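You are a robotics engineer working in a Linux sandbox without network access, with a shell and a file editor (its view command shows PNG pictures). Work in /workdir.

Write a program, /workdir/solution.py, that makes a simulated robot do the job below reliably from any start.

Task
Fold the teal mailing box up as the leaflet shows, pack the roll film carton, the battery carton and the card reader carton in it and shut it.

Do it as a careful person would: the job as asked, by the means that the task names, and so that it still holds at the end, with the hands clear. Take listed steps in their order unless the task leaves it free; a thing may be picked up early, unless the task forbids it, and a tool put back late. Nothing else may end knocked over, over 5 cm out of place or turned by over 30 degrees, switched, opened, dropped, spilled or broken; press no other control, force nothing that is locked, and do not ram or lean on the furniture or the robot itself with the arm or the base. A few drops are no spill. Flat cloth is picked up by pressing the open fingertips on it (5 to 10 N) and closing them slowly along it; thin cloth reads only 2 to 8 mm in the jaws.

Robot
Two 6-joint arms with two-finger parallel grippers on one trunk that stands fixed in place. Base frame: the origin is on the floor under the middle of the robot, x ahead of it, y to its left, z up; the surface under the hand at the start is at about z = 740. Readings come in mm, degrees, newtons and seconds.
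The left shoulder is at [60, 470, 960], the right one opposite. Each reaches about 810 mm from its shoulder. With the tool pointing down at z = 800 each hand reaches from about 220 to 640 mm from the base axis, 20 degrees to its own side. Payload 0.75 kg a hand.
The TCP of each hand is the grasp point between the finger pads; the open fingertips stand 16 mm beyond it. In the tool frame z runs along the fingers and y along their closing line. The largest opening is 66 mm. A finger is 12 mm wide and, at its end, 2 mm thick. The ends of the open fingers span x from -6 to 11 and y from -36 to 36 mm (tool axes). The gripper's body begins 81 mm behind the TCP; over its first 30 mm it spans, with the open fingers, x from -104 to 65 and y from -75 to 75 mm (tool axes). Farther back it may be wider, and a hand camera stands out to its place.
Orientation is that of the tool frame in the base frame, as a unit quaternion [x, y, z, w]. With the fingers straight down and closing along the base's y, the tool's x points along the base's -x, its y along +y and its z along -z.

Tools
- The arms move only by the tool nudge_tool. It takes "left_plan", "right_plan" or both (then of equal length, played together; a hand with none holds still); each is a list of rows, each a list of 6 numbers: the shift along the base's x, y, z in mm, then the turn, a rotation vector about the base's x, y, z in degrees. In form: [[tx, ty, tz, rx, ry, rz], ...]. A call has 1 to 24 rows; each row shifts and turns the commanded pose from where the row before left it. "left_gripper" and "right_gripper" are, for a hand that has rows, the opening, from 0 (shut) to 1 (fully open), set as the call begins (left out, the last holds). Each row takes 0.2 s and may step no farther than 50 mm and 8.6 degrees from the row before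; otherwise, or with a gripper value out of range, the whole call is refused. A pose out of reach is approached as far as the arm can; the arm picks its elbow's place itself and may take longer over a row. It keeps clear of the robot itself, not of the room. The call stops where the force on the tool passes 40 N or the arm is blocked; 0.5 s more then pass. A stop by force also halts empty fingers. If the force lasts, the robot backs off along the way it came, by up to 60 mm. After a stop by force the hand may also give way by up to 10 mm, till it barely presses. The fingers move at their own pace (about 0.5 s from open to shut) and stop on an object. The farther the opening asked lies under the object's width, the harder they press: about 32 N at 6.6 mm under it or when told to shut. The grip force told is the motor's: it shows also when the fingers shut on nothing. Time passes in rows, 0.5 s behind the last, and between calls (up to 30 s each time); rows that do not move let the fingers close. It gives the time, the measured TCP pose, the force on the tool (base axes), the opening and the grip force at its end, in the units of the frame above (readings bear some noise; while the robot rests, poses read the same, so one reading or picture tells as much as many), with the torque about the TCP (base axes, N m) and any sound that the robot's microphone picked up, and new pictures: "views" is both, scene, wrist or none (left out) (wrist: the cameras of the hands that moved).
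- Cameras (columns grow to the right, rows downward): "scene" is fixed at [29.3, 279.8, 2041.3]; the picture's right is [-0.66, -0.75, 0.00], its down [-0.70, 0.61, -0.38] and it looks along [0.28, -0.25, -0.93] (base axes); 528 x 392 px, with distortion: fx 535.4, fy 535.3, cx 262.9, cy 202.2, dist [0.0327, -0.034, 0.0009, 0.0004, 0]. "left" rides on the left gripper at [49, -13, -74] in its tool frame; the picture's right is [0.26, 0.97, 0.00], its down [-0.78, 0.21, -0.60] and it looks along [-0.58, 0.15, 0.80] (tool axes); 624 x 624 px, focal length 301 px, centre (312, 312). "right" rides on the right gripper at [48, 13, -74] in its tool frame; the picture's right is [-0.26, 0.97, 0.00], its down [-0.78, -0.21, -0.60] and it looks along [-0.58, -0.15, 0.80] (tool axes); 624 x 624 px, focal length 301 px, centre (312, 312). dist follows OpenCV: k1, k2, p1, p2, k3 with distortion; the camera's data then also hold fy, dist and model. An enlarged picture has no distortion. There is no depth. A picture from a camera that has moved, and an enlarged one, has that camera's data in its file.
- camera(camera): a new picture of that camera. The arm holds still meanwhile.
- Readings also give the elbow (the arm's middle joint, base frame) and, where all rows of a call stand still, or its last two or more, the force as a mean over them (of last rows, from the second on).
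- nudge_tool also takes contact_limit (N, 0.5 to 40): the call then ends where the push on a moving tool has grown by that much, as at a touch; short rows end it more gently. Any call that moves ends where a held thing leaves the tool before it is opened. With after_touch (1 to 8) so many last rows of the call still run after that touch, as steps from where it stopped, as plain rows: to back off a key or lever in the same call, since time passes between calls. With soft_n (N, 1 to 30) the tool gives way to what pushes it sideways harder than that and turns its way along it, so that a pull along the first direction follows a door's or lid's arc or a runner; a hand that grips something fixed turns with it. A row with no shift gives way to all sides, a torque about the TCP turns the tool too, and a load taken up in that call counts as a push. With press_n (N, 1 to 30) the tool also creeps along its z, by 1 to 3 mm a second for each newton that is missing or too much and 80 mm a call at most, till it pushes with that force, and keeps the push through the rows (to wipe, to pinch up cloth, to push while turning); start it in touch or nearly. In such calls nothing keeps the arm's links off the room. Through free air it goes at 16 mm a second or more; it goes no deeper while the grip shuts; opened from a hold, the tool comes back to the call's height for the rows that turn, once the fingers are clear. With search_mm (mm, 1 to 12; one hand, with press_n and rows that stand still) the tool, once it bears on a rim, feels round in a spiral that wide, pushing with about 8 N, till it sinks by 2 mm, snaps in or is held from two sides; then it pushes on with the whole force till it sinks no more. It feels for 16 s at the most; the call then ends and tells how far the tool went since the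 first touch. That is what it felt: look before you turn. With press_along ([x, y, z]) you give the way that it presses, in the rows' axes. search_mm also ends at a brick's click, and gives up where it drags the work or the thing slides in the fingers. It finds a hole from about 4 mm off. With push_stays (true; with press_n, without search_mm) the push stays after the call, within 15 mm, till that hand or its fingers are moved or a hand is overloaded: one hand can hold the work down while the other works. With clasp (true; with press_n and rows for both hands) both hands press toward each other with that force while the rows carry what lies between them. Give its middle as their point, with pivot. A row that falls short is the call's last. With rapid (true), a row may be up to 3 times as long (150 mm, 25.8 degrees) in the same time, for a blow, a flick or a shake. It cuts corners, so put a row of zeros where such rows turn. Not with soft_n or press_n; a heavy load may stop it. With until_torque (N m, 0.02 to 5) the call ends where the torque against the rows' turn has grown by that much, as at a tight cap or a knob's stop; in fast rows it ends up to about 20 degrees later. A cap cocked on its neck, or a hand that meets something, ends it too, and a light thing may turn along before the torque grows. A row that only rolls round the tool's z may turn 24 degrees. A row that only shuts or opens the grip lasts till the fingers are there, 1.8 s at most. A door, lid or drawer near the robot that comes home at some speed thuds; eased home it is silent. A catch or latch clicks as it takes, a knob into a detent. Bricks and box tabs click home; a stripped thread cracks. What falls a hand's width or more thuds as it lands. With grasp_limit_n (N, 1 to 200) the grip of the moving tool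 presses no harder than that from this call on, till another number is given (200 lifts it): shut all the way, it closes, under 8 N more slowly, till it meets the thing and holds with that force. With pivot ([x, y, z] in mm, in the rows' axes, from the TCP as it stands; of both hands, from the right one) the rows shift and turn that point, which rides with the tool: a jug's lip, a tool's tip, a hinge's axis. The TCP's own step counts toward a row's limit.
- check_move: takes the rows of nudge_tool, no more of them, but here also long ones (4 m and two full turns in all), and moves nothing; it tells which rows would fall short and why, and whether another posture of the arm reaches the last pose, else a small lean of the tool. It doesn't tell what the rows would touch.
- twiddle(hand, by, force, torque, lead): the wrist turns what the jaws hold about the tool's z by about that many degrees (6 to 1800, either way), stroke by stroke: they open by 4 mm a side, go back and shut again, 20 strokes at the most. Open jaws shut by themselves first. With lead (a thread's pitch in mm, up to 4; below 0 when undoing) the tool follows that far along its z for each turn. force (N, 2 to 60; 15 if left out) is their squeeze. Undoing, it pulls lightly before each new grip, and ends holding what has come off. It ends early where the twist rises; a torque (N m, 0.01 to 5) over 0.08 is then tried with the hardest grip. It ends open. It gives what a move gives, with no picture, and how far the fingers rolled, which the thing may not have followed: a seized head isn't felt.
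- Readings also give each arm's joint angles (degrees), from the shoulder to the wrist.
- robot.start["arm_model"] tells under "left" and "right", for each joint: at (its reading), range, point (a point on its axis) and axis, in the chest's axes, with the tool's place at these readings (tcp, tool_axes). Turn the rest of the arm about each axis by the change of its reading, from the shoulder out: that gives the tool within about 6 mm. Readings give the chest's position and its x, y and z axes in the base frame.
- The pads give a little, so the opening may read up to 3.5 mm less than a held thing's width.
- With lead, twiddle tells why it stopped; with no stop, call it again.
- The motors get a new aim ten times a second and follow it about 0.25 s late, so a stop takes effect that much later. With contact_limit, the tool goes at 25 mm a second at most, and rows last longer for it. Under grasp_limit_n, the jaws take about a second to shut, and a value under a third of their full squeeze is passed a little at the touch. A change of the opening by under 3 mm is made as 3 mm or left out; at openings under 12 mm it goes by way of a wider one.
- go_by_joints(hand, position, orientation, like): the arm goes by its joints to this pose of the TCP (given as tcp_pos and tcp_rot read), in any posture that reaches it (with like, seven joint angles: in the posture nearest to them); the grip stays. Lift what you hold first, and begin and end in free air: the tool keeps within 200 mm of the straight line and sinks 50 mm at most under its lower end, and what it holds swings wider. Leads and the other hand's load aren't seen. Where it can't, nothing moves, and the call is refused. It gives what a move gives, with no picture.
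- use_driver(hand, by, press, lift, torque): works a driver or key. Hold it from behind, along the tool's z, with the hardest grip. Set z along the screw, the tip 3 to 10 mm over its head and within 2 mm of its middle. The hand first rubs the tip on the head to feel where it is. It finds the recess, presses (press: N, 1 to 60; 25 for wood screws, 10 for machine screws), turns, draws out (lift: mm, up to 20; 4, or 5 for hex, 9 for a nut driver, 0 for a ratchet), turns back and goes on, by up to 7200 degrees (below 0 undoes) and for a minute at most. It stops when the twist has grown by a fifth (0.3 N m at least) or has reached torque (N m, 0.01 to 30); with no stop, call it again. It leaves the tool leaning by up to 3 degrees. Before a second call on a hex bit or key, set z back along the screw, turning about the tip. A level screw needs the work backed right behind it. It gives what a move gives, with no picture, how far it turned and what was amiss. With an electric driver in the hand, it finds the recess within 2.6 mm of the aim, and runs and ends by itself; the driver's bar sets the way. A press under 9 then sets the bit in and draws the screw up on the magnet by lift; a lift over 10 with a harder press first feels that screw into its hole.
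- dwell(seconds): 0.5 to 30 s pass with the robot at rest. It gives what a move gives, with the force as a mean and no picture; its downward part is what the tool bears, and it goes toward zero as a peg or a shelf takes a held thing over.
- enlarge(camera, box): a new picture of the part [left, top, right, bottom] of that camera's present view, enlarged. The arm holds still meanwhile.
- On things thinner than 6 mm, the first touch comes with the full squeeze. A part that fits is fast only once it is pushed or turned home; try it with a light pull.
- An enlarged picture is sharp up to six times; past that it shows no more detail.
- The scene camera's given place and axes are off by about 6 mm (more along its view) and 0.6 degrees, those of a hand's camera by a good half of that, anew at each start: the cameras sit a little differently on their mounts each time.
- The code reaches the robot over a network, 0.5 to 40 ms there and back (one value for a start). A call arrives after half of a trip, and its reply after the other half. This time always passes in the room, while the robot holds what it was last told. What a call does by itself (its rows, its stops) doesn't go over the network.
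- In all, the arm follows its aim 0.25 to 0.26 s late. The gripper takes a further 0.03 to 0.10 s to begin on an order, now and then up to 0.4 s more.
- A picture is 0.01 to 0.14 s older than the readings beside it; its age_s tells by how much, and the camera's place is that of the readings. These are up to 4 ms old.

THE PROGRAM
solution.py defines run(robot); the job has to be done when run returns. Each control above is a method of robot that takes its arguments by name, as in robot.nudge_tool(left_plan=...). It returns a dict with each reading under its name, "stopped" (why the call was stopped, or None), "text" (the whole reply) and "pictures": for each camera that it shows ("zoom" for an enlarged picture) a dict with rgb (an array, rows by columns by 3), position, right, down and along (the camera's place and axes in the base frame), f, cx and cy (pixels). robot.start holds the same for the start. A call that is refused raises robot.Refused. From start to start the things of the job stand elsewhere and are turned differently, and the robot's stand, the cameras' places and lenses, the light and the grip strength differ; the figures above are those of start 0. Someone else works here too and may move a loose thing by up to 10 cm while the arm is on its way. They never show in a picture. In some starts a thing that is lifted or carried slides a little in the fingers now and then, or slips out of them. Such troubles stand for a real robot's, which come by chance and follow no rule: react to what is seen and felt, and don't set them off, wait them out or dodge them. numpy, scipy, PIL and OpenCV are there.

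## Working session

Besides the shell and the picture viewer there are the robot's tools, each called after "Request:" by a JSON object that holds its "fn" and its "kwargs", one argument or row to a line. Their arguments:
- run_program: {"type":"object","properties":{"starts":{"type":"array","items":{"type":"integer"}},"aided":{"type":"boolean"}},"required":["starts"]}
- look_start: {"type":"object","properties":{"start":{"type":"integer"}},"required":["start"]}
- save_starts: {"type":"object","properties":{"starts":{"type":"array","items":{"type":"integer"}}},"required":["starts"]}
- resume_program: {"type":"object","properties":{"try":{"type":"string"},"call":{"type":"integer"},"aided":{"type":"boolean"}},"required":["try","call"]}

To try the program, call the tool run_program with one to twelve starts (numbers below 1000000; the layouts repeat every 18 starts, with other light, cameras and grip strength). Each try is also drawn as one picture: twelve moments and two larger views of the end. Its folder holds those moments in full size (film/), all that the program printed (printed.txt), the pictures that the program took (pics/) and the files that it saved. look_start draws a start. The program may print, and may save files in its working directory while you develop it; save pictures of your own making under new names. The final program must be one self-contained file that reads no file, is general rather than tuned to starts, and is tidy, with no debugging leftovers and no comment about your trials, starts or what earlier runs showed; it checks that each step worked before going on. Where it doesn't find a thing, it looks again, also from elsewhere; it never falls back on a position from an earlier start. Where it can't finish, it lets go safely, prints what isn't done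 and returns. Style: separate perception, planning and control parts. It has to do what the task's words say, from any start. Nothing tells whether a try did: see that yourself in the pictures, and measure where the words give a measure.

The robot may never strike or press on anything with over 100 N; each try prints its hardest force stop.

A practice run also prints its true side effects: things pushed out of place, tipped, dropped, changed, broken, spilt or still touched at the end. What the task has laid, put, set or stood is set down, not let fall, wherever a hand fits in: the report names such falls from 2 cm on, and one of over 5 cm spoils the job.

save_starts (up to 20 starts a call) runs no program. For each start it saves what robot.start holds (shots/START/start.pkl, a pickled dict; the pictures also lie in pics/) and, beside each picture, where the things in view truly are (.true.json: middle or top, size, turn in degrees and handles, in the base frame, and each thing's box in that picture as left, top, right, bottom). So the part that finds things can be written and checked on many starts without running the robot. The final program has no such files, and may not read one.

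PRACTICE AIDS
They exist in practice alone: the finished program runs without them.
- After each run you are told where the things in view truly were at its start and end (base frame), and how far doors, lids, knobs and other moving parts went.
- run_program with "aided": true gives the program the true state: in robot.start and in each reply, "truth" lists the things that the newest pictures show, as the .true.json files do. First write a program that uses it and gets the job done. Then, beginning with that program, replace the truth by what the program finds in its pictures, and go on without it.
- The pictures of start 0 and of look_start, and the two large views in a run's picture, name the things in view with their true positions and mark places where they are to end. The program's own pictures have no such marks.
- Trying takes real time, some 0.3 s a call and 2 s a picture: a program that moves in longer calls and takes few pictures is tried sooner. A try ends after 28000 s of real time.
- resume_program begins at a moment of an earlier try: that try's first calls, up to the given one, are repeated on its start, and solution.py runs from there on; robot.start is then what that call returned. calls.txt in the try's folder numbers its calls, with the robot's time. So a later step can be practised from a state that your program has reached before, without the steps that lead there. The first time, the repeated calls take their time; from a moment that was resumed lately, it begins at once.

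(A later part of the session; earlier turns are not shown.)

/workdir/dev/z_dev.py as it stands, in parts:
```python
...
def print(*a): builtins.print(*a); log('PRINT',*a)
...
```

```bash
cd /workdir && sed -n 381,750p dev/h_plan.py
```

```text
    and the other then presses on the card just inside the crease. The jaws pinch and the hand rocks over, the
    fingertip's lower corner leading. All along it pushes toward the crease, so that the squeeze bears on the edge."""
    frame, inset, shove = crease_frame({}, name), 5 if name == "inner" else 8, 5
    span = int(WIDTHS[name] + inset)
    for (cost, along, axes, side, lean), highest in product(across_crease(name), (46, 41)):
        def rocked(rock, span, back=0.0, height=0.0, down=0.0, inward=0.0, **more):
            turned = frame[:3, :3] @ turn(EX * rock) @ turn(EZ * -5 * np.sign(lean)) @ axes
            pivot = apply(frame, (along, -inset - shove - back, CARD / 2 + height))
            return Mark(placed(pivot, turned, lowest_tip(turned, span, -side)), -down * EZ - inward * frame[:3, 1], **more)

        lifts = [rocked(highest * share, span - 4, 2 * share, 0, press, 7, speed=30)
                 for share in (0, 0.1, 0.25, 0.4, 0.6, 0.8, 1)]
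        yield Stroke(span, cost + (46 - highest) / 2,
                     shove=[rocked(-5, span, -13, 15), rocked(-5, span, -13, 2, 2, speed=40), rocked(-5, span, 0, 2, 2, 4, speed=25)],
                     press=[rocked(-2.5, span, 0, 0, press, 4)],
                     pinch=[rocked(-2.5, span - 2, 0, 0, press, 5, speed=10, opening=0)] * 2,
                     lift=lifts, ease=[rocked(highest - 5, span - 5, 1, 0, 4, speed=30)],
                     back=[rocked(highest - 10, span + 4, 0, 5, opening=span + 4)] * 2
                     + [rocked(15, span + 4, -4, 14, opening=span + 4)])


def folds(angles, name, deepest, opening=64):
    """Strokes in which the outer finger's inner face gets behind a panel's raised edge, takes it all the way and
    lets it come back."""
    frame, first = crease_frame(angles, name), 12 if angles[name] < 45 else angles[name] - 10
    for cost, along, axes, side, _ in across_crease(name):
        axes = frame[:3, :3] @ turn(EX * -11) @ axes

        def behind(angle, beyond=0.0, depth=9.0):
            slant = min(angle + 17, 90)
            radius = WIDTHS[name] + beyond - depth * sind(slant)
            point = on_arc(frame, angle, radius, along, -CARD / 2 - depth * cosd(slant))
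            return placed(point, axes, lowest_tip(axes, opening, side))

        yield Stroke(opening, cost,
                     fold=[Mark(behind(first, 9 * (first < 30)), speed=80), Mark(behind(first + 1), speed=60)]
                     + [Mark(behind(a), 5 * normal_at(frame, a) - 3 * radial_at(frame, a), 80)
                        for a in np.linspace(first + 9, deepest, max(int(deepest - first) // 12, 2))]
                     + [Mark(behind(deepest), -18 * EZ)] * 2 * (deepest > 160),
                     ease=[Mark(behind(a)) for a in np.arange(deepest - 18, 0.59 * deepest - 35, -18)])


FRONT = ("front", "top", "inner")


def on_inner_wall(front, top, inner, radius, along=0.0):
    """A point on the outer face of the inner wall with the three creases at these angles, and the way into that face."""
    m = panel_poses(dict(front=front, top=top, inner=inner))["inner"]
    return apply(m, (along, PANELS["inner"][1][1] - radius, 0)), m[:3, 2]


def front_lifts(angles, highest=64):
    """Strokes that take the inner wall by its faces and raise the front wall with it."""
    first, top, inner = (angles[name] for name in FRONT)
    rests = 0.59 * (highest - 16)
    for along, lean, flip in product((0, 25, -25), (0, 12, -12, 24, -24), (1, -1)):
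        def at(front, bend=0.0, radius=27, **more):
            point, into = on_inner_wall(front, top, inner + bend, radius, along)
            tilt = np.clip(90 - front - top - inner - bend, -8, 26)
            axes = turn(EX * tilt) @ turn(EY * lean) @ facing(-EZ, flip * EX)
            return Mark(placed(point + into * CARD / 2, axes), speed=80, **more)

        bends = np.interp(np.linspace(0, 1, 7), (0, 0.3, 1), (0, 8, 40 - top - inner))
        yield Stroke(36, abs(along) / 25 + abs(lean) / 12, moves=FRONT,
                     grip=[at(first, radius=70), at(first)] + [at(first, opening=0)] * 3,
                     lift=[at(front, bend) for front, bend in zip(np.linspace(first, highest, 7), bends)] + [at(rests + 3)],
                     ease=[at(rests + 3, opening=36)] * 2 + [at(rests + 3, radius=70, opening=36)])


def inner_creasings(angles):
    """Strokes that crease the inner wall alone. The flank of the shut fingers bears on its raised end and swings
    it up while pushing hard toward the front wall, which keeps the strip between the two flat."""
    hinge = vec(0, PANELS["top"][1][1], CARD / 2)
    resting = on_inner_wall(*(angles[name] for name in FRONT), WIDTHS["inner"])[0]
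    for lean, flip, last_tilt in product((0, 12, -12, 24, -24), (1, -1), (15, 8, 0)):
        def at(end, force=NO_PUSH, tilt=0.0):
            axes = turn(EX * -tilt) @ turn(EY * lean) @ facing(-EZ, flip * EX)
            return Mark(touching(axes, end, EY, 14), force, 50)

        def bearing_on(top, inner, force):
            end, into = on_inner_wall(0, top, inner, WIDTHS["inner"])
            return at(end, force * unit(hinge - end) + min(6, top / 3) * into, last_tilt * inner / 90)

        start = np.maximum(resting, (0, -np.inf, 19))
        yield Stroke(0, abs(lean) / 24 + (15 - last_tilt) / 4,
                     press=[at(start - 12 * EY), at(start), at(start, 8 * unit(hinge - start)), bearing_on(12, 8, 16)],
                     fold=[bearing_on(15, inner, force) for inner, force in
                           ((12, 25), (22, 25), (35, 22), (48, 18), (60, 15), (72, 13), (84, 12))],
                     ease=[at(on_inner_wall(0, 15, 84, WIDTHS["inner"])[0], tilt=last_tilt), at(on_inner_wall(0, 5, 30, 62)[0] + 12 * EZ)])


def rolls(angles, along):
    """Strokes in which one finger stands the front wall up and tips the inner wall over the ears (`tip`), and later
    rolls it down while the other finger comes down outside the front wall, till the two pinch the walls together.
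    The tipping ends with a step back: a front wall that leans in would be in the way of the side walls. Once a side
    wall is upright, the front wall is pushed against it (`square`) and the inner wall is laid level (`level`)."""
    low, end = (on_inner_wall(*(angles[name] for name in FRONT), radius)[0] for radius in (22, 55))
    first, radius = np.degrees(np.arctan2(low[2], -71.5 - low[1])), np.hypot(low[2], 71.5 + low[1])
    for lean, tilt in product((0, 12, -12, 24, -24), (15, 24)):
        def at(y, z, push=(0, 0), opening=64, slant=1.0):
            axes = turn(EX * (4 + (tilt - 4) * slant)) @ turn(EY * lean * slant) @ np.diag([-1.0, 1, -1])
            return Mark(placed((along, y, z), axes, lowest_tip(axes, max(opening, 9))), (0, *push), 70, opening)

        def inside(y, z, opening, push=(0, 0)):
            return at(y, z, push, opening, opening / 64)

        arc = [at(-71.5 - r * cosd(a), 1.5 + r * sind(a), (4 * sind(a), 4 * cosd(a)), opening)
               for a, r, opening in zip(np.linspace(min(first, 110), 119, 7), np.linspace(max(radius, 70), 77, 7),
                                        (24, 24, 44, 44, 64, 64, 64))]
        yield Stroke(24, abs(lean) / 12 + (tilt > 20), shared=["tip"],
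                     tip=[at(min(low[1], end[1]) - 16, max(low[2], 30), opening=24), *arc,
                          at(-33, 65, (0, -5)), at(-41, 64, (-2, -5))],
                     square=[at(-40, 65, (0, -6)), at(-28, 65, (0, -6))],
                     level=[at(-28, 59, (0, -7))],
                     roll=[at(-25, 57, (1, -6)), at(-24, 44, (0, -7)), inside(-29, 31, 54, (-2, -6)),
                           inside(-36, 22, 42, (-2, -4))],
                     pinch=[inside(-47, 20, 29)] * 2 + [inside(-63, 20, 0)] * 3,
                     ease=[inside(-48, 20, 40), inside(-42, 45, 50), inside(-40, 80, 50)],
                     undo=[inside(-36, 22, 42), inside(-26, 33, 56), at(-22, 48)],
                     back=[at(-26, 68), at(-45, 95), at(-70, 110)])


def strip_presses(places=(-66, 66, -55, 55), across=-68, force=17):
    """Strokes that press on the strip on top of the double front wall, the fingers' ends across it."""
    for along, lean, yaw, flip in product(places, (10, 20, 30), (0, 25, -25), (1, -1)):
        axes = turn(EZ * yaw) @ turn(EY * lean * np.sign(along)) @ facing(-EZ, flip * EY)
        over, on = (placed((along, across, z), axes) for z in (74, 60))
        yield Stroke(0, lean / 20 + abs(yaw) / 25 + (abs(along) > 60),
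                     press=[Mark(over), Mark(on, speed=40), Mark(on, -force * EZ)])


def touching(axes, point, normal, depth):
    """The tool pose in which the shut fingers, `depth` mm behind their end, push on a point along a normal."""
    section = finger_section(0, depth)
    middle = section.mean(0)
    return placed(point - normal * ((section - middle) @ axes.T @ normal).max(), axes, middle)


def natural_axes(arm, box, point, leans, rolls=(90, -90, 0, 180), swings=(0, 25)):
    """Tool axes, in the box's frame, that suit an arm at a point of the box, each with its lean."""
    for swing, lean, roll in product(swings, leans, rolls):
        if lean or not swing:
            yield box[:3, :3].T @ leaning(bearing(arm, apply(box, point)) + swing * arm.kin.sign, lean, roll), lean


def ear_pushes(arm, box, angles, name):
    """Strokes that swing an ear round its crease, far enough to stay, and let it come back. They push low and
    far out on the ear, since a push elsewhere tips the side wall instead. Once the side wall is held, the ear is
    pressed flat on it: it has to stay square, or the back wall would jam under it."""
    frame = crease_frame(angles, name)
    upward = np.sign(PANELS[name][3][0, 0] * PANELS[name][2][0])
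    first, deepest, squeeze = (angles[name], 174, 11) if is_locked(angles) else (angles[name], 145, 0)
    for axes, lean in natural_axes(arm, box, on_arc(frame, 0, 0, 110 * upward), (10, 20, 30, 40), range(0, 360, 45),
                                   (-50, -25, 0, 25, 50, 75)):
        def at(angle, lift=-CARD / 2, force=0.0):
            normal = unit(normal_at(frame, angle) * (1, 1, 0))
            point = on_arc(frame, angle, np.interp(angle, (30, 90), (55, 44)), 109 * upward)
            return Mark(touching(axes, point + lift * normal, normal, 6), force * normal, 80)

        def at_upper_edge(angle):
            upper = apply(inverse(frame @ pose(rotation=turn(EX * angle))) @ at(angle).tool, finger_section(0, 34))
            return upper[:, 1].min(), upper[:, 2].max()

        lever, overhang = at_upper_edge(first)
        if (lever > 38 or first > 45) and overhang < 30:
            yield Stroke(0, max(52 - lever, 0) / 2 * (first < 45) + max(overhang - 15, 0) / 2
                         + max(at_upper_edge(deepest)[1], 0) * squeeze / 20, moves=[name],
                         fold=[at(first, -max(overhang, 0) - 13)] + [at(a) for a in np.linspace(first, deepest, 11)]
                         + [at(deepest, force=squeeze)] * 2 * (squeeze > 0),
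                         ease=[at(a) for a in np.arange(deepest - 25, 0.59 * deepest - 50, -22)])


def side_pushes(arm, box, angles, name, deepest=102, places=(0,)):
    """Strokes that push a side wall upright by its upper edge and let it come back."""
    frame = crease_frame(angles, name)
    inward = -frame[:3, 1]
    for rank, place in enumerate(places):
        for axes, lean in natural_axes(arm, box, on_arc(frame, 90, 53), (0, 10, 20, 30, 40), range(0, 360, 45), (0, 25, 50)):
            def at(angle, lift=-CARD / 2):
                return Mark(touching(axes, on_arc(frame, angle, 53) + lift * inward + place * EY, inward, 22), speed=80)

            overhang = max(0.0, -axes[:, 2] @ inward)
            yield Stroke(0, 2 * rank + lean / 10 + 30 * overhang,
                         fold=[at(angles[name], -14), at(angles[name]), at(80), at(deepest)], ease=[at(60)])


def ear_presses(angles, name):
    """Strokes that pinch an ear and press it down on the base, which stands its side wall upright."""
    side = PANELS[name][0]
    x, y = np.sign(PANELS[name][3][0])

    def spot(angle):
        return apply(panel_poses({**angles, side: angle})[name], (x * 120, y * 116, CARD / 2))

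    across = unit(panel_poses({**angles, side: 85})[name][:3, 2] * (1, 1, 0))
    across *= np.sign(across[1])
    for lean, tilt, flip in product((0, 14, -14, 28, -28), (0, 10), (1, -1)):
        along = np.cross(across, EZ)
        axes = turn(along * -tilt) @ turn(across * lean) @ np.stack([-flip * along, flip * across, -EZ], 1)
        start = spot(angles[side])
        yield Stroke(38, abs(lean) / 14 + tilt / 5,
                     grip=[Mark(placed(start + 28 * EZ, axes)), Mark(placed(start, axes), speed=80)]
                     + [Mark(placed(start, axes), opening=0)] * 3,
                     press=[Mark(placed(spot(a), axes), -force * EZ, 60) for a, force in ((82, 6), (93, 11), (93, 11))],
                     ease=[Mark(placed(spot(86), axes), speed=60), Mark(placed(spot(86), axes), opening=26)])


PACKING = {"roll film": (0, 39.5, 0), "battery": (-31, -15, 90), "card reader": (31, -15, 90)}
HOLD = vec(73, 53)
HOVER = 78.0


def is_over_base(point):
    return (np.abs(point[:2]) < PANELS["base"][3].max(0)).all()


def is_packed(carton):
    """Whether a carton, given in the box's frame, lies where it leaves room for the wings and the flap."""
    return (np.abs(carton.corners()[:, :2] - (0, 1.7)) < HOLD + 3).all()


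def packing_places(carton, packed):
    """Free places for a carton in the box's frame: first those near the planned one that leave the most room."""
    x, y, yaw = PACKING[carton.name]
    taken = Room(pose(-1000 * EZ), {}, cartons=packed)
    rim = block(*[(-side / 2, side / 2) for side in carton.size[:2]], (5, 5), 6)
    free, chosen = [], []
    for dx, dy, turned in product(range(-96, 97, 4), range(-84, 85, 2), (0, 90)):
        place = flat_pose(x + dx, y + dy, yaw + turned, CARD)
        points = apply(place, rim)
        spare = (HOLD + 2.5 - np.abs(points[:, :2] - (0, 1.7))).min()
        if spare > 1 and (spare := min(spare, taken.to_card(points), 4.5)) > 1:
            free.append((np.linalg.norm((dx, dy, turned / 3)) - 8 * spare, place))
    for _, place in sorted(free, key=lambda choice: choice[0]):
        if all(np.linalg.norm(place[:3, 3] - other[:3, 3]) > 7 for other in chosen):
            chosen.append(place)
            yield place


def carton_grips():
    """Tool poses, in a carton's frame, that grip it across its width, the best liked first."""
    for cost, lean, tilt in sorted((abs(lean) / 10 + abs(tilt) / 3, lean, tilt) for lean, tilt
                                   in product((0, 12, -12, 24, -24, 34, -34), (0, 5, -5, 10, -10))):
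        for flip in (1, -1):
            yield cost, placed((0, 0, 5), turn(EX * tilt) @ turn(EY * lean) @ facing(-EZ, flip * EX), (-1, 0, 16))


def onto_carton(place, grip, opening):
    """A stroke, in the base frame, that lowers the hand to its grip on a carton at this place."""
    return Stroke(opening, touches=(), lower=[Mark(pose(z * EZ) @ place @ grip, speed=100) for z in (HOVER, 0)])


def best_carry(arm, carton, opening, goal, room):
    """The grip with which the arm, its jaws this far open, can best take a carton to a place in the base frame.
    Gives its worth, the grip, and the carton's pose there."""
    def margin(place, grip, opening):
        found = rated(arm, [onto_carton(place, grip, opening)], np.eye(4), room)
        return found[0][0] if found else -np.inf

    best = -np.inf,
    for cost, grip in carton_grips():
        if ENOUGH - cost <= best[0]:
            break
        taking = margin(carton.place, grip, opening)
        for place in (goal, goal @ flat_pose(0, 0, 180)) if taking - cost > best[0] else ():
            leaving = margin(place, grip, carton.size[1] + 9)
            best = max(best, (min(taking, leaving) - cost, grip, place), key=lambda choice: choice[0])
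    return best


COVER = ("back", "lid", "flap", "wingL", "wingR")
LID_CREASE, FLAP_CREASE = PANELS["lid"][1][1], PANELS["flap"][1][1]


def lid_lifts(angles):
    """Strokes that take the flap by its faces and raise the back wall and the lid with it."""
    for lean, flip, highest in product((0, 15, -15, 30, -30), (1, -1), (80, 70)):
        def at(back, flap, radius=22, **more):
            m = panel_poses(dict(back=back, flap=flap))["flap"]
            axes = m[:3, :3] @ turn(EZ * lean) @ facing(-EY, flip * EX)
            return Mark(placed(apply(m, (0, FLAP_CREASE + radius, CARD / 2)), axes), speed=120, **more)

        back, flap = angles["back"] + 0.7 * angles["lid"], angles["flap"] + 0.3 * angles["lid"]
        rests = 0.59 * (highest - 16)
        yield Stroke(36, abs(lean) / 15 + (80 - highest) / 3, moves=COVER,
                     grip=[at(back, flap, 65), at(back, flap)] + [at(back, flap, opening=0)] * 3,
                     lift=[at(a, np.interp(a, (0, 45, 80), (flap, 55, 42))) for a in np.linspace(back, highest, 8)[1:]]
                     + [at(a, 50) for a in np.linspace(highest, rests, 4)[1:]],
                     ease=[at(rests, 50, opening=36)] * 2 + [at(rests, 50, 65, opening=36)])


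SHUT_FINGERS = np.concatenate([finger_section(0, back) for back in range(0, 50, 2)])


def against(m, axes, y, end):
    """The tool pose in which the shut fingers touch the outer face of a panel (pose m) that ends at `end`,
    their tip at `y`."""
    tool = placed(apply(m, (0, y, 0)), axes)
    points = apply(inverse(m) @ tool, SHUT_FINGERS)
    return pose(-points[points[:, 1] <= end, 2].max() * m[:3, 2]) @ tool


HANDED_OVER = dict(back=90, lid=44)


def lid_pushes(angles):
    """Strokes that push the lid over from behind till the wings are between the side walls, and later back the
    box up by its back wall."""
    for lean, swing, roll in product((30, 38), (0, 20, -20), (0, 90, 180, -90)):
        axes = leaning(swing - 90, lean, roll)

        def at(back, lid, radius, force=0.0, clear=0.0):
            m = panel_poses(dict(back=back, lid=lid))["lid"]
            return Mark(pose(clear * EY) @ against(m, axes, LID_CREASE + radius, FLAP_CREASE + 1), force * m[:3, 2], 120)

        back, lid, last = angles["back"], angles["lid"], HANDED_OVER["lid"]
        behind = against(panel_poses(dict(back=88))["back"], axes, LID_CREASE - 10, LID_CREASE + 1)
        yield Stroke(0, abs(swing) / 20 + (roll != 0), moves=COVER,
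                     lift=[at(back, lid, 108, clear=45), at(back, lid, 108)]
                     + [at(a, lid, 108, 2) for a in np.linspace(back, 91, 6)[1:]],
                     fold=[at(91, a, 105, 3) for a in np.linspace(lid, last, 6)[1:]],
                     prop=[at(91, last, 105, clear=30), Mark(pose((0, 25, 20)) @ behind), Mark(pose(15 * EY) @ behind),
                           Mark(behind, speed=60)],
                     brace=[Mark(behind, -3 * EY)],
                     ease=[Mark(pose(15 * EY) @ behind), Mark(pose((0, 25, 20)) @ behind)])


def flap_pushes(angles, force=20, span=50):
    """Strokes that first hold the box by its front wall and then take the lid over. With the jaws astride the
    flap's crease, one finger steers the flap in behind the front wall and the other brings the lid down."""
    over_box = Room(np.eye(4), {**angles, **HANDED_OVER})
    for lean, sideways, side in product((38, 46), (0, 12, -12), (1, -1)):
        def tilted(by):
            return turn(EX * by) @ turn(EY * sideways) @ np.diag([-side, side, -1.0])

        def on_flap(lid, flap, least=3, radius=30, clear=0.0, down=2):
            m = panel_poses(dict(back=89, lid=lid, flap=flap))["flap"]
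            axes = tilted(max(np.degrees(np.arcsin(radius * sind(flap) / span)) + lid - 91, least))
            push = np.interp(flap, (angles["flap"], 105), (0, 4.5)) * m[:3, 2] - down * EZ * (least < 4)
            return Mark(placed(apply(m, (0, FLAP_CREASE + radius, -clear)), axes, lowest_tip(axes, span, -side)), push, 60, span)

        def on_lid(lid, tilt, force):
            m, axes = panel_poses(dict(back=89, lid=lid))["lid"], tilted(tilt)
            return Mark(placed(apply(m, (0, FLAP_CREASE - 44, 0)), axes, lowest_tip(axes, 64, side)), -force * EZ, 60, 64)

        over, on = (placed((0, -68, z), tilted(lean), lowest_tip(tilted(lean))) for z in (72, 57.5))
        flap = angles["flap"]
        if over_box.to_card(hand_points(on, 0), set(PANELS) - set(COVER)) > 7:
            yield Stroke(0, abs(sideways) / 12, moves=COVER, shared=["press", "take"],
                         press=[Mark(over), Mark(on, speed=40), Mark(on, force * vec(0, 0.3, -1))],
                         take=[Mark(on), Mark(pose((0, -35, 20)) @ on), Mark(pose((0, -35, 115)) @ on),
                               on_flap(44, flap, lean, clear=16), on_flap(44, flap, lean), on_flap(53, flap + 14, lean)],
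                         fold=[on_flap(54, flap + 16), on_flap(57, 80), on_flap(60, 92), on_flap(63, 101), on_flap(66, 105)],
                         tuck=[on_flap(71, 104), on_flap(76, 101, down=3), on_flap(81, 97, radius=16, down=6)],
                         shut=[on_lid(83, 3, 7), on_lid(87, 0, 6), on_lid(90, 0, 4)],
                         ease=[on_lid(88, 0, 0), on_lid(75, 0, 0)])


def lid_presses(angles):
    """Strokes that press the lid down near its flap."""
    for lean, swing, roll in product((10, 20, 30), (0, 25, -25), (0, 90, 180, -90)):
        axes = leaning(swing + 90, lean, roll)

        def at(lid, force=0.0):
            m = panel_poses(dict(back=88, lid=lid))["lid"]
            return Mark(against(m, axes, FLAP_CREASE - 16, FLAP_CREASE), -force * EZ, 50)

        first = min(angles["lid"] + angles["back"] - 88, 88)
        yield Stroke(0, abs(swing) / 25 + lean / 20, moves=COVER,
                     press=[at(first - 10), at(first), at((first + 91) / 2, 4), at(91, 4)], ease=[at(89), at(78)])
```

```bash
cd /workdir && cat dev/[a-y]_*.py > tmp/all.py && python3 - <<'E'
import re,ast,collections
src=open('/workdir/tmp/all.py').read()
t=ast.parse(src)
names=set()
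for n in ast.walk(t):
    if isinstance(n,(ast.FunctionDef,ast.ClassDef)): names.add(n.name)
    if isinstance(n,ast.Name) and isinstance(n.ctx,ast.Store): names.add(n.id)
    if isinstance(n,ast.Attribute) and isinstance(n.ctx,ast.Store): names.add(n.attr)
    if isinstance(n,ast.arg): names.add(n.arg)
for n in sorted(names):
    c=len(re.findall(r'\b'+n+r'\b',src))
    if c<2: print('once',n)
# unused locals/args
for f in ast.walk(t):
    if isinstance(f,ast.FunctionDef):
        st={n.id for n in ast.walk(f) if isinstance(n,ast.Name) and isinstance(n.ctx,ast.Store)}|{a.arg for a in f.args.args}
        ld={n.id for n in ast.walk(f) if isinstance(n,ast.Name) and isinstance(n.ctx,ast.Load)}
        if st-ld-{'_','self'}: print(f.name,st-ld-{'_','self'})
for i,l in enumerate(src.split('\n')):
    if len(l)>120: print(i+1,len(l),l.strip()[:70])
E
cat dev/viz.py dev/z_dev.py; python3 -m pyflakes --version; python3 -m pycodestyle --version
```

```text
once onto_level
silhouette {'picture'}
ear_pushes {'lean'}
225 124 return ("earFL", "earFR") * int(is_locked(angles)) + ("wingL", "wingR"
530 121 ((0, 0, 0), (0, 1, 24), (1, 3, 46), (20, 2, 0), (25, 3, 47), (40, 3, 5
532 125 *([{name: angle} for angle in (0, 22, 45, 68, 92, 115)] for name in CR
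628 121 return cv2.morphologyEx(cv2.GaussianBlur(colour, (0, 0), 0.6), cv2.MOR
658 126 wanted = ((points[..., :2] > low) & (points[..., :2] < high)).all(-1) 
682 121 flat = (middle[:, None, None] + along[:, None, None] * (np.linspace(-0
1001 123 for rank, (x, y, z) in enumerate(((300, 480, 980), (280, 560, 940), (2
1016 126 return placed((*arm.kin.shoulder[:2] + reach * vec(cosd(heading), sind
1082 122 fingers, body = (np.concatenate([apply(tool, part) for tool in tools])
1143 122 if all(np.abs(mark.tool - tool).max() > 10 or np.abs(mark.tool - tool)
1166 121 margin = min(margin, room.clearance(tools, stroke.widest, but=stroke.m
1322 123 return Mark(placed(pivot, turned, lowest_tip(turned, span, -side)), -d
1327 134 shove=[rocked(-5, span, -13, 15), rocked(-5, span, -13, 2, 2, speed=40
1360 121 """A point on the outer face of the inner wall with the three creases 
1379 124 lift=[at(front, bend) for front, bend in zip(np.linspace(first, highes
1402 139 ease=[at(on_inner_wall(0, 15, 84, WIDTHS["inner"])[0], tilt=last_tilt)
1491 125 for axes, lean in natural_axes(arm, box, on_arc(frame, 90, 53), (0, 10
1627 121 return Mark(pose(clear * EY) @ against(m, axes, LID_CREASE + radius, F
1653 129 return Mark(placed(apply(m, (0, FLAP_CREASE + radius, -clear)), axes, 
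1657 122 return Mark(placed(apply(m, (0, FLAP_CREASE - 44, 0)), axes, lowest_ti
1665 121 on_flap(44, flap, lean, clear=16), on_flap(44, flap, lean), on_flap(53
1666 125 fold=[on_flap(54, flap + 16), on_flap(57, 80), on_flap(60, 92), on_fla
1797 131 self.rig.play({hand: [(self.arms[hand].aim, self.arms[hand].push - min
1874 122 overview = Fit(picture, self.scene, world.box, {}, spread_of(camera=(6
1946 123 carton = find_carton(*view, name, carton.place[:2, 3] - 20, carton.pla
1964 124 seen = max((fit_carton(picture, camera, colour, carton.name, carton.si
2027 127 return [step for step in self.steps() if step[1] > (15 if step[0] in s
2085 123 worth, *strokes = best_pair(*(rated(arm, drags(arm, stages, room), np.
2093 121 self.rig.play({hand: self.arms[hand].line(stroke.marks(np.eye(4), run)
def draw_fit(fit,scale=1):
    m=cv2.resize(fit.picture.rgb[:,:,::-1],None,fx=scale,fy=scale).copy()
    if hasattr(fit,'pixels'):
      for p,ok,sh,e in zip(fit.pixels,fit.matched,fit.shown,fit.ends):
        cv2.circle(m,tuple(int(round(x*16)) for x in (p+.5)*scale-.5),20,((0,255,0) if e else (0,255,255)) if ok else ((0,0,255) if sh else (255,0,0)),-1,cv2.LINE_AA,4)
    return m
def tile(I,cols,S,fn='/workdir/tmp/t.png'):
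    I=[cv2.resize(m,(S,int(m.shape[0]*S/m.shape[1])),interpolation=cv2.INTER_AREA) for m in I]
    rows=[]
    for i in range(0,len(I),cols):
        H=max(m.shape[0] for m in I[i:i+cols]); c=np.zeros((H,S*cols,3),np.uint8)
        for j,m in enumerate(I[i:i+cols]): c[:m.shape[0],j*S:(j+1)*S]=m
        rows.append(c)
    cv2.imwrite(fn,np.vstack(rows))
def load_pic(path):
    import json
    c=json.load(open(path[:-4]+'.json')); c['rgb']=cv2.imread(path)[:,:,::-1]; return c
np.set_printoptions(precision=1,suppress=True,linewidth=220)
import pickle,time,base64,os,traceback,builtins
np.set_printoptions(precision=1,suppress=True,linewidth=220)
LOG=open('log.txt','w'); CALLS=[]; JOB=[None]; BASE=[0]; TRUTH={}; T0=time.time()
def log(*a): builtins.print(*a,file=LOG,flush=True)
def print(*a): builtins.print(*a); log('PRINT',*a)
SHORT={'left side':'sideL','right side':'sideR','left front ear':'earFL','right front ear':'earFR','left back ear':'earBL','right back ear':'earBR','front wall':'front','wall top':'top','inner wall':'inner','back wall':'back','lid':'lid','lid flap':'flap','left lid wing':'wingL','right lid wing':'wingR'}
def truth(): return {t['name'].replace('teal mailing box','').strip():t for t in JOB[0].rig.reply.get('truth',[])}
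def tstr():
    T=truth()
    s=('T '+' '.join('%.0f'%v for v in (*T['']['centre'][:2],T['']['yaw']))+(f"/{T['']['tilt']}" if T['']['tilt'] else '') if '' in T else 'T')
    return s+' '+' '.join(f"{SHORT[n]}={t['now']:.0f}" for n,t in sorted(T.items()) if n in SHORT and abs(t['now'])>1.5)
def ncall(): return len(CALLS)+BASE[0]
def astr(a): return ' '.join(f'{k}={v:.0f}' for k,v in a.items() if abs(v)>2)
def tipstr(h):
    job=JOB[0]; a=job.arms[h]; B=job.world.box; p=apply(inverse(B)@a.tool,(3,0,16)); w=apply(inverse(B)@a.aimed_tool,(3,0,16))
    f=lambda v:' '.join('%.0f'%x for x in v)
    return f"{h[0].upper()}[{f(p)}] e[{f(p-w)}] F[{f(vec(*job.rig.reply[h+'_force'])@B[:3,:3])}] o{a.opening:.1f}"
TAG=['']; NOW=[0]
_call=Rig.call
def call(self,name,**kw):
    r=_call(self,name,**kw); NOW[0]=r.get('t',NOW[0])
    CALLS.append((name,kw,{k:(v if k!='pictures' else {c:{a:(b if a!='rgb' else cv2.imencode('.png',b)[1]) for a,b in p.items()} for c,p in v.items()}) for k,v in r.items()},{h:(a.sent,a.wanted,a.heading,a.model.errors) for h,a in self.arms.items()}))
    if name in('nudge_tool','go_by_joints','dwell') and not os.environ.get('DRY'):
        for l in r['text'].split('\n'):
            if not l.startswith(('stops so far','t:','left_','right_','chest','left joints','right joints')): log(f'  #{ncall()} !!',l[:160])
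        if name=='nudge_tool' and TAG[0] not in('travel','withdraw','survey','rise'): log(f'  #{ncall()}',TAG[0],*[tipstr(h) for h in HANDS if h+'_plan' in kw],tstr())
    return r
Rig.call=call
def tagged(cls,name,label=None):
    f=getattr(cls,name)
    def g(self,*a,**k):
        old=TAG[0]; TAG[0]=label(*a) if label else name
        try: return f(self,*a,**k)
        finally: TAG[0]=old
    setattr(cls,name,g)
for n in('travel','withdraw','rise','lean_on','press_harder','settle','freeze','sink'): tagged(Hands,n)
tagged(Eyes,'survey'); tagged(Hands,'perform',lambda h,s,*r:'+'.join(r or s.runs))
for n in('pick','put','drag','roll_front'): tagged(Job,n)
def after(owner,name,note):
    f=owner[name] if isinstance(owner,dict) else getattr(owner,name)
    def g(*a,**k):
        r=f(*a,**k); note(r,*a); return r
    owner.__setitem__(name,g) if isinstance(owner,dict) else setattr(owner,name,g)
def show(fit,*a):
    c,b,an=fit.state(); os.makedirs('fits',exist_ok=True)
    log(f'  #{ncall()} fit {fit.share():.2f} as {astray(fit.picture,c,b,an):.2f} box',b[:2,3],round(yaw_of(b),1),astr(an),'|',tstr())
    cv2.imwrite(f'fits/{ncall():03d}.jpg',draw_fit(fit)); pickle.dump((a[1:],CALLS[-1][2].get('pictures')),open(f'fits/{ncall():03d}.pkl','wb'))
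def cstr(c,*a):
    if c is None: return log(f'  #{ncall()} carton None')
    t=truth().get(c.name+' carton'); log(f'  #{ncall()} carton',c.name,c.place[:3,3],round(yaw_of(c.place),1),c.size[1],'c%.2f'%c.clearness,'| T',t and (t['centre'],t['yaw'],t.get('tilt')))
G=globals()
after(G,'best_fit',show); after(G,'find_carton',cstr); after(Eyes,'find_in_hand',lambda r,s,h,c,g:log('  in hand',r[:3,3]-g[:3,3],truth().get(c.name+' carton',{}).get('tilt')))
after(G,'best_team',lambda r,*a:log('  worth %.1f'%r[0]) if r[0]>-np.inf else None)
after(G,'calibrate',lambda r,s,b:log('  calib',len(s),r[1][:3,3],round(yaw_of(r[1]),1),tstr()))
after(G,'astray',lambda r,*a:log(f'  #{ncall()} astray %.2f'%r) if r>0.15 else None)
_attempt=Job.attempt
def attempt(self,what,action,*things):
    checkpoint(self,ncall()); log(f"== #{ncall()} t={NOW[0]:.0f} real={time.time()-T0:.0f}",what,self.tries[what],*[(t[:2,3],round(yaw_of(t))) for t in things if not isinstance(t,str)])
    if STOP and STOP(self,what): raise SystemExit
    return _attempt(self,what,action,*things)
Job.attempt=attempt; STOP=None
def checkpoint(job,name):
    os.makedirs('ck',exist_ok=True); w=dict(job.world.__dict__); w['packed']={k:c.__dict__ for k,c in w['packed'].items()}
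    scene=dict(job.rig.robot.start['pictures']['scene']); scene['rgb']=np.zeros(scene['rgb'].shape[:2]+(0,),'u1')
    arms={h:{**{k:v for k,v in a.__dict__.items() if k not in('model','told')},'errors':a.model.errors} for h,a in job.arms.items()}
    pickle.dump(dict(n=ncall(),world=w,arms=arms,scene=scene,cam=job.eyes.scene,tries=dict(job.tries),lifted=job.lifted,passed=job.passed,parked=job.hands.parked),open(f'ck/{name:03d}.pkl','wb'))
def restore(robot,blob):
    st=pickle.loads(base64.b64decode(blob)); BASE[0]=st['n']; robot.start.setdefault('pictures',{})['scene']=st['scene']
    job=Job.__new__(Job); job.rig=Rig.__new__(Rig); job.rig.robot=robot; job.arms=job.rig.arms={h:Arm(h) for h in HANDS}; job.rig.reply=robot.start
    job.world=World(); job.world.__dict__.update(st['world']); job.world.packed={k:Carton(**c) for k,c in job.world.packed.items()}
    job.hands=Hands(job.rig,job.world); job.hands.parked=st['parked']
    job.eyes=Eyes.__new__(Eyes); job.eyes.__dict__.update(rig=job.rig,hands=job.hands,world=job.world,arms=job.arms,scene=st['cam'],doubted=None,survey=lambda:None)
    job.tries=Counter({k:min(v,1) for k,v in st['tries'].items()} if KEEP else {}); job.shunned=[]; job.repeat=0; job.lifted=set(st.get('lifted',())); job.passed=set(st.get('passed',()))
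    for h,a in st['arms'].items(): job.arms[h].model=ArmModel(h,a.pop('errors')); job.arms[h].__dict__.update(a)
    return job
KEEP=False
_run=run; _Job=Job
def run(robot):
    job=JOB[0]=restore(robot,BLOB) if 'BLOB' in G else _Job(robot)
    G['Job']=lambda r:job
    try: main(job) if 'main' in G else _run(robot)
    except SystemExit: pass
    except Exception: log(traceback.format_exc()); builtins.print('CRASH')
    finally: pickle.dump(CALLS,open('log.pkl','wb')); log('end real s',round(time.time()-T0),'t',NOW[0],dict(job.tries))
python3.13: No module named pyflakes
python3.13: No module named pycodestyle
```

```bash
cd /workdir; ls; ls start0 start0/pics
```

```text
__pycache__
cl.sh
dev
dry.py
lev.sh
lg.sh
mk.sh
old
pics
runs
shots
solution.py
start0
tile.py
tmp
start0:
pics

start0/pics:
000_left.json
000_left.png
000_right.json
000_right.png
000_scene.json
000_scene.png
```

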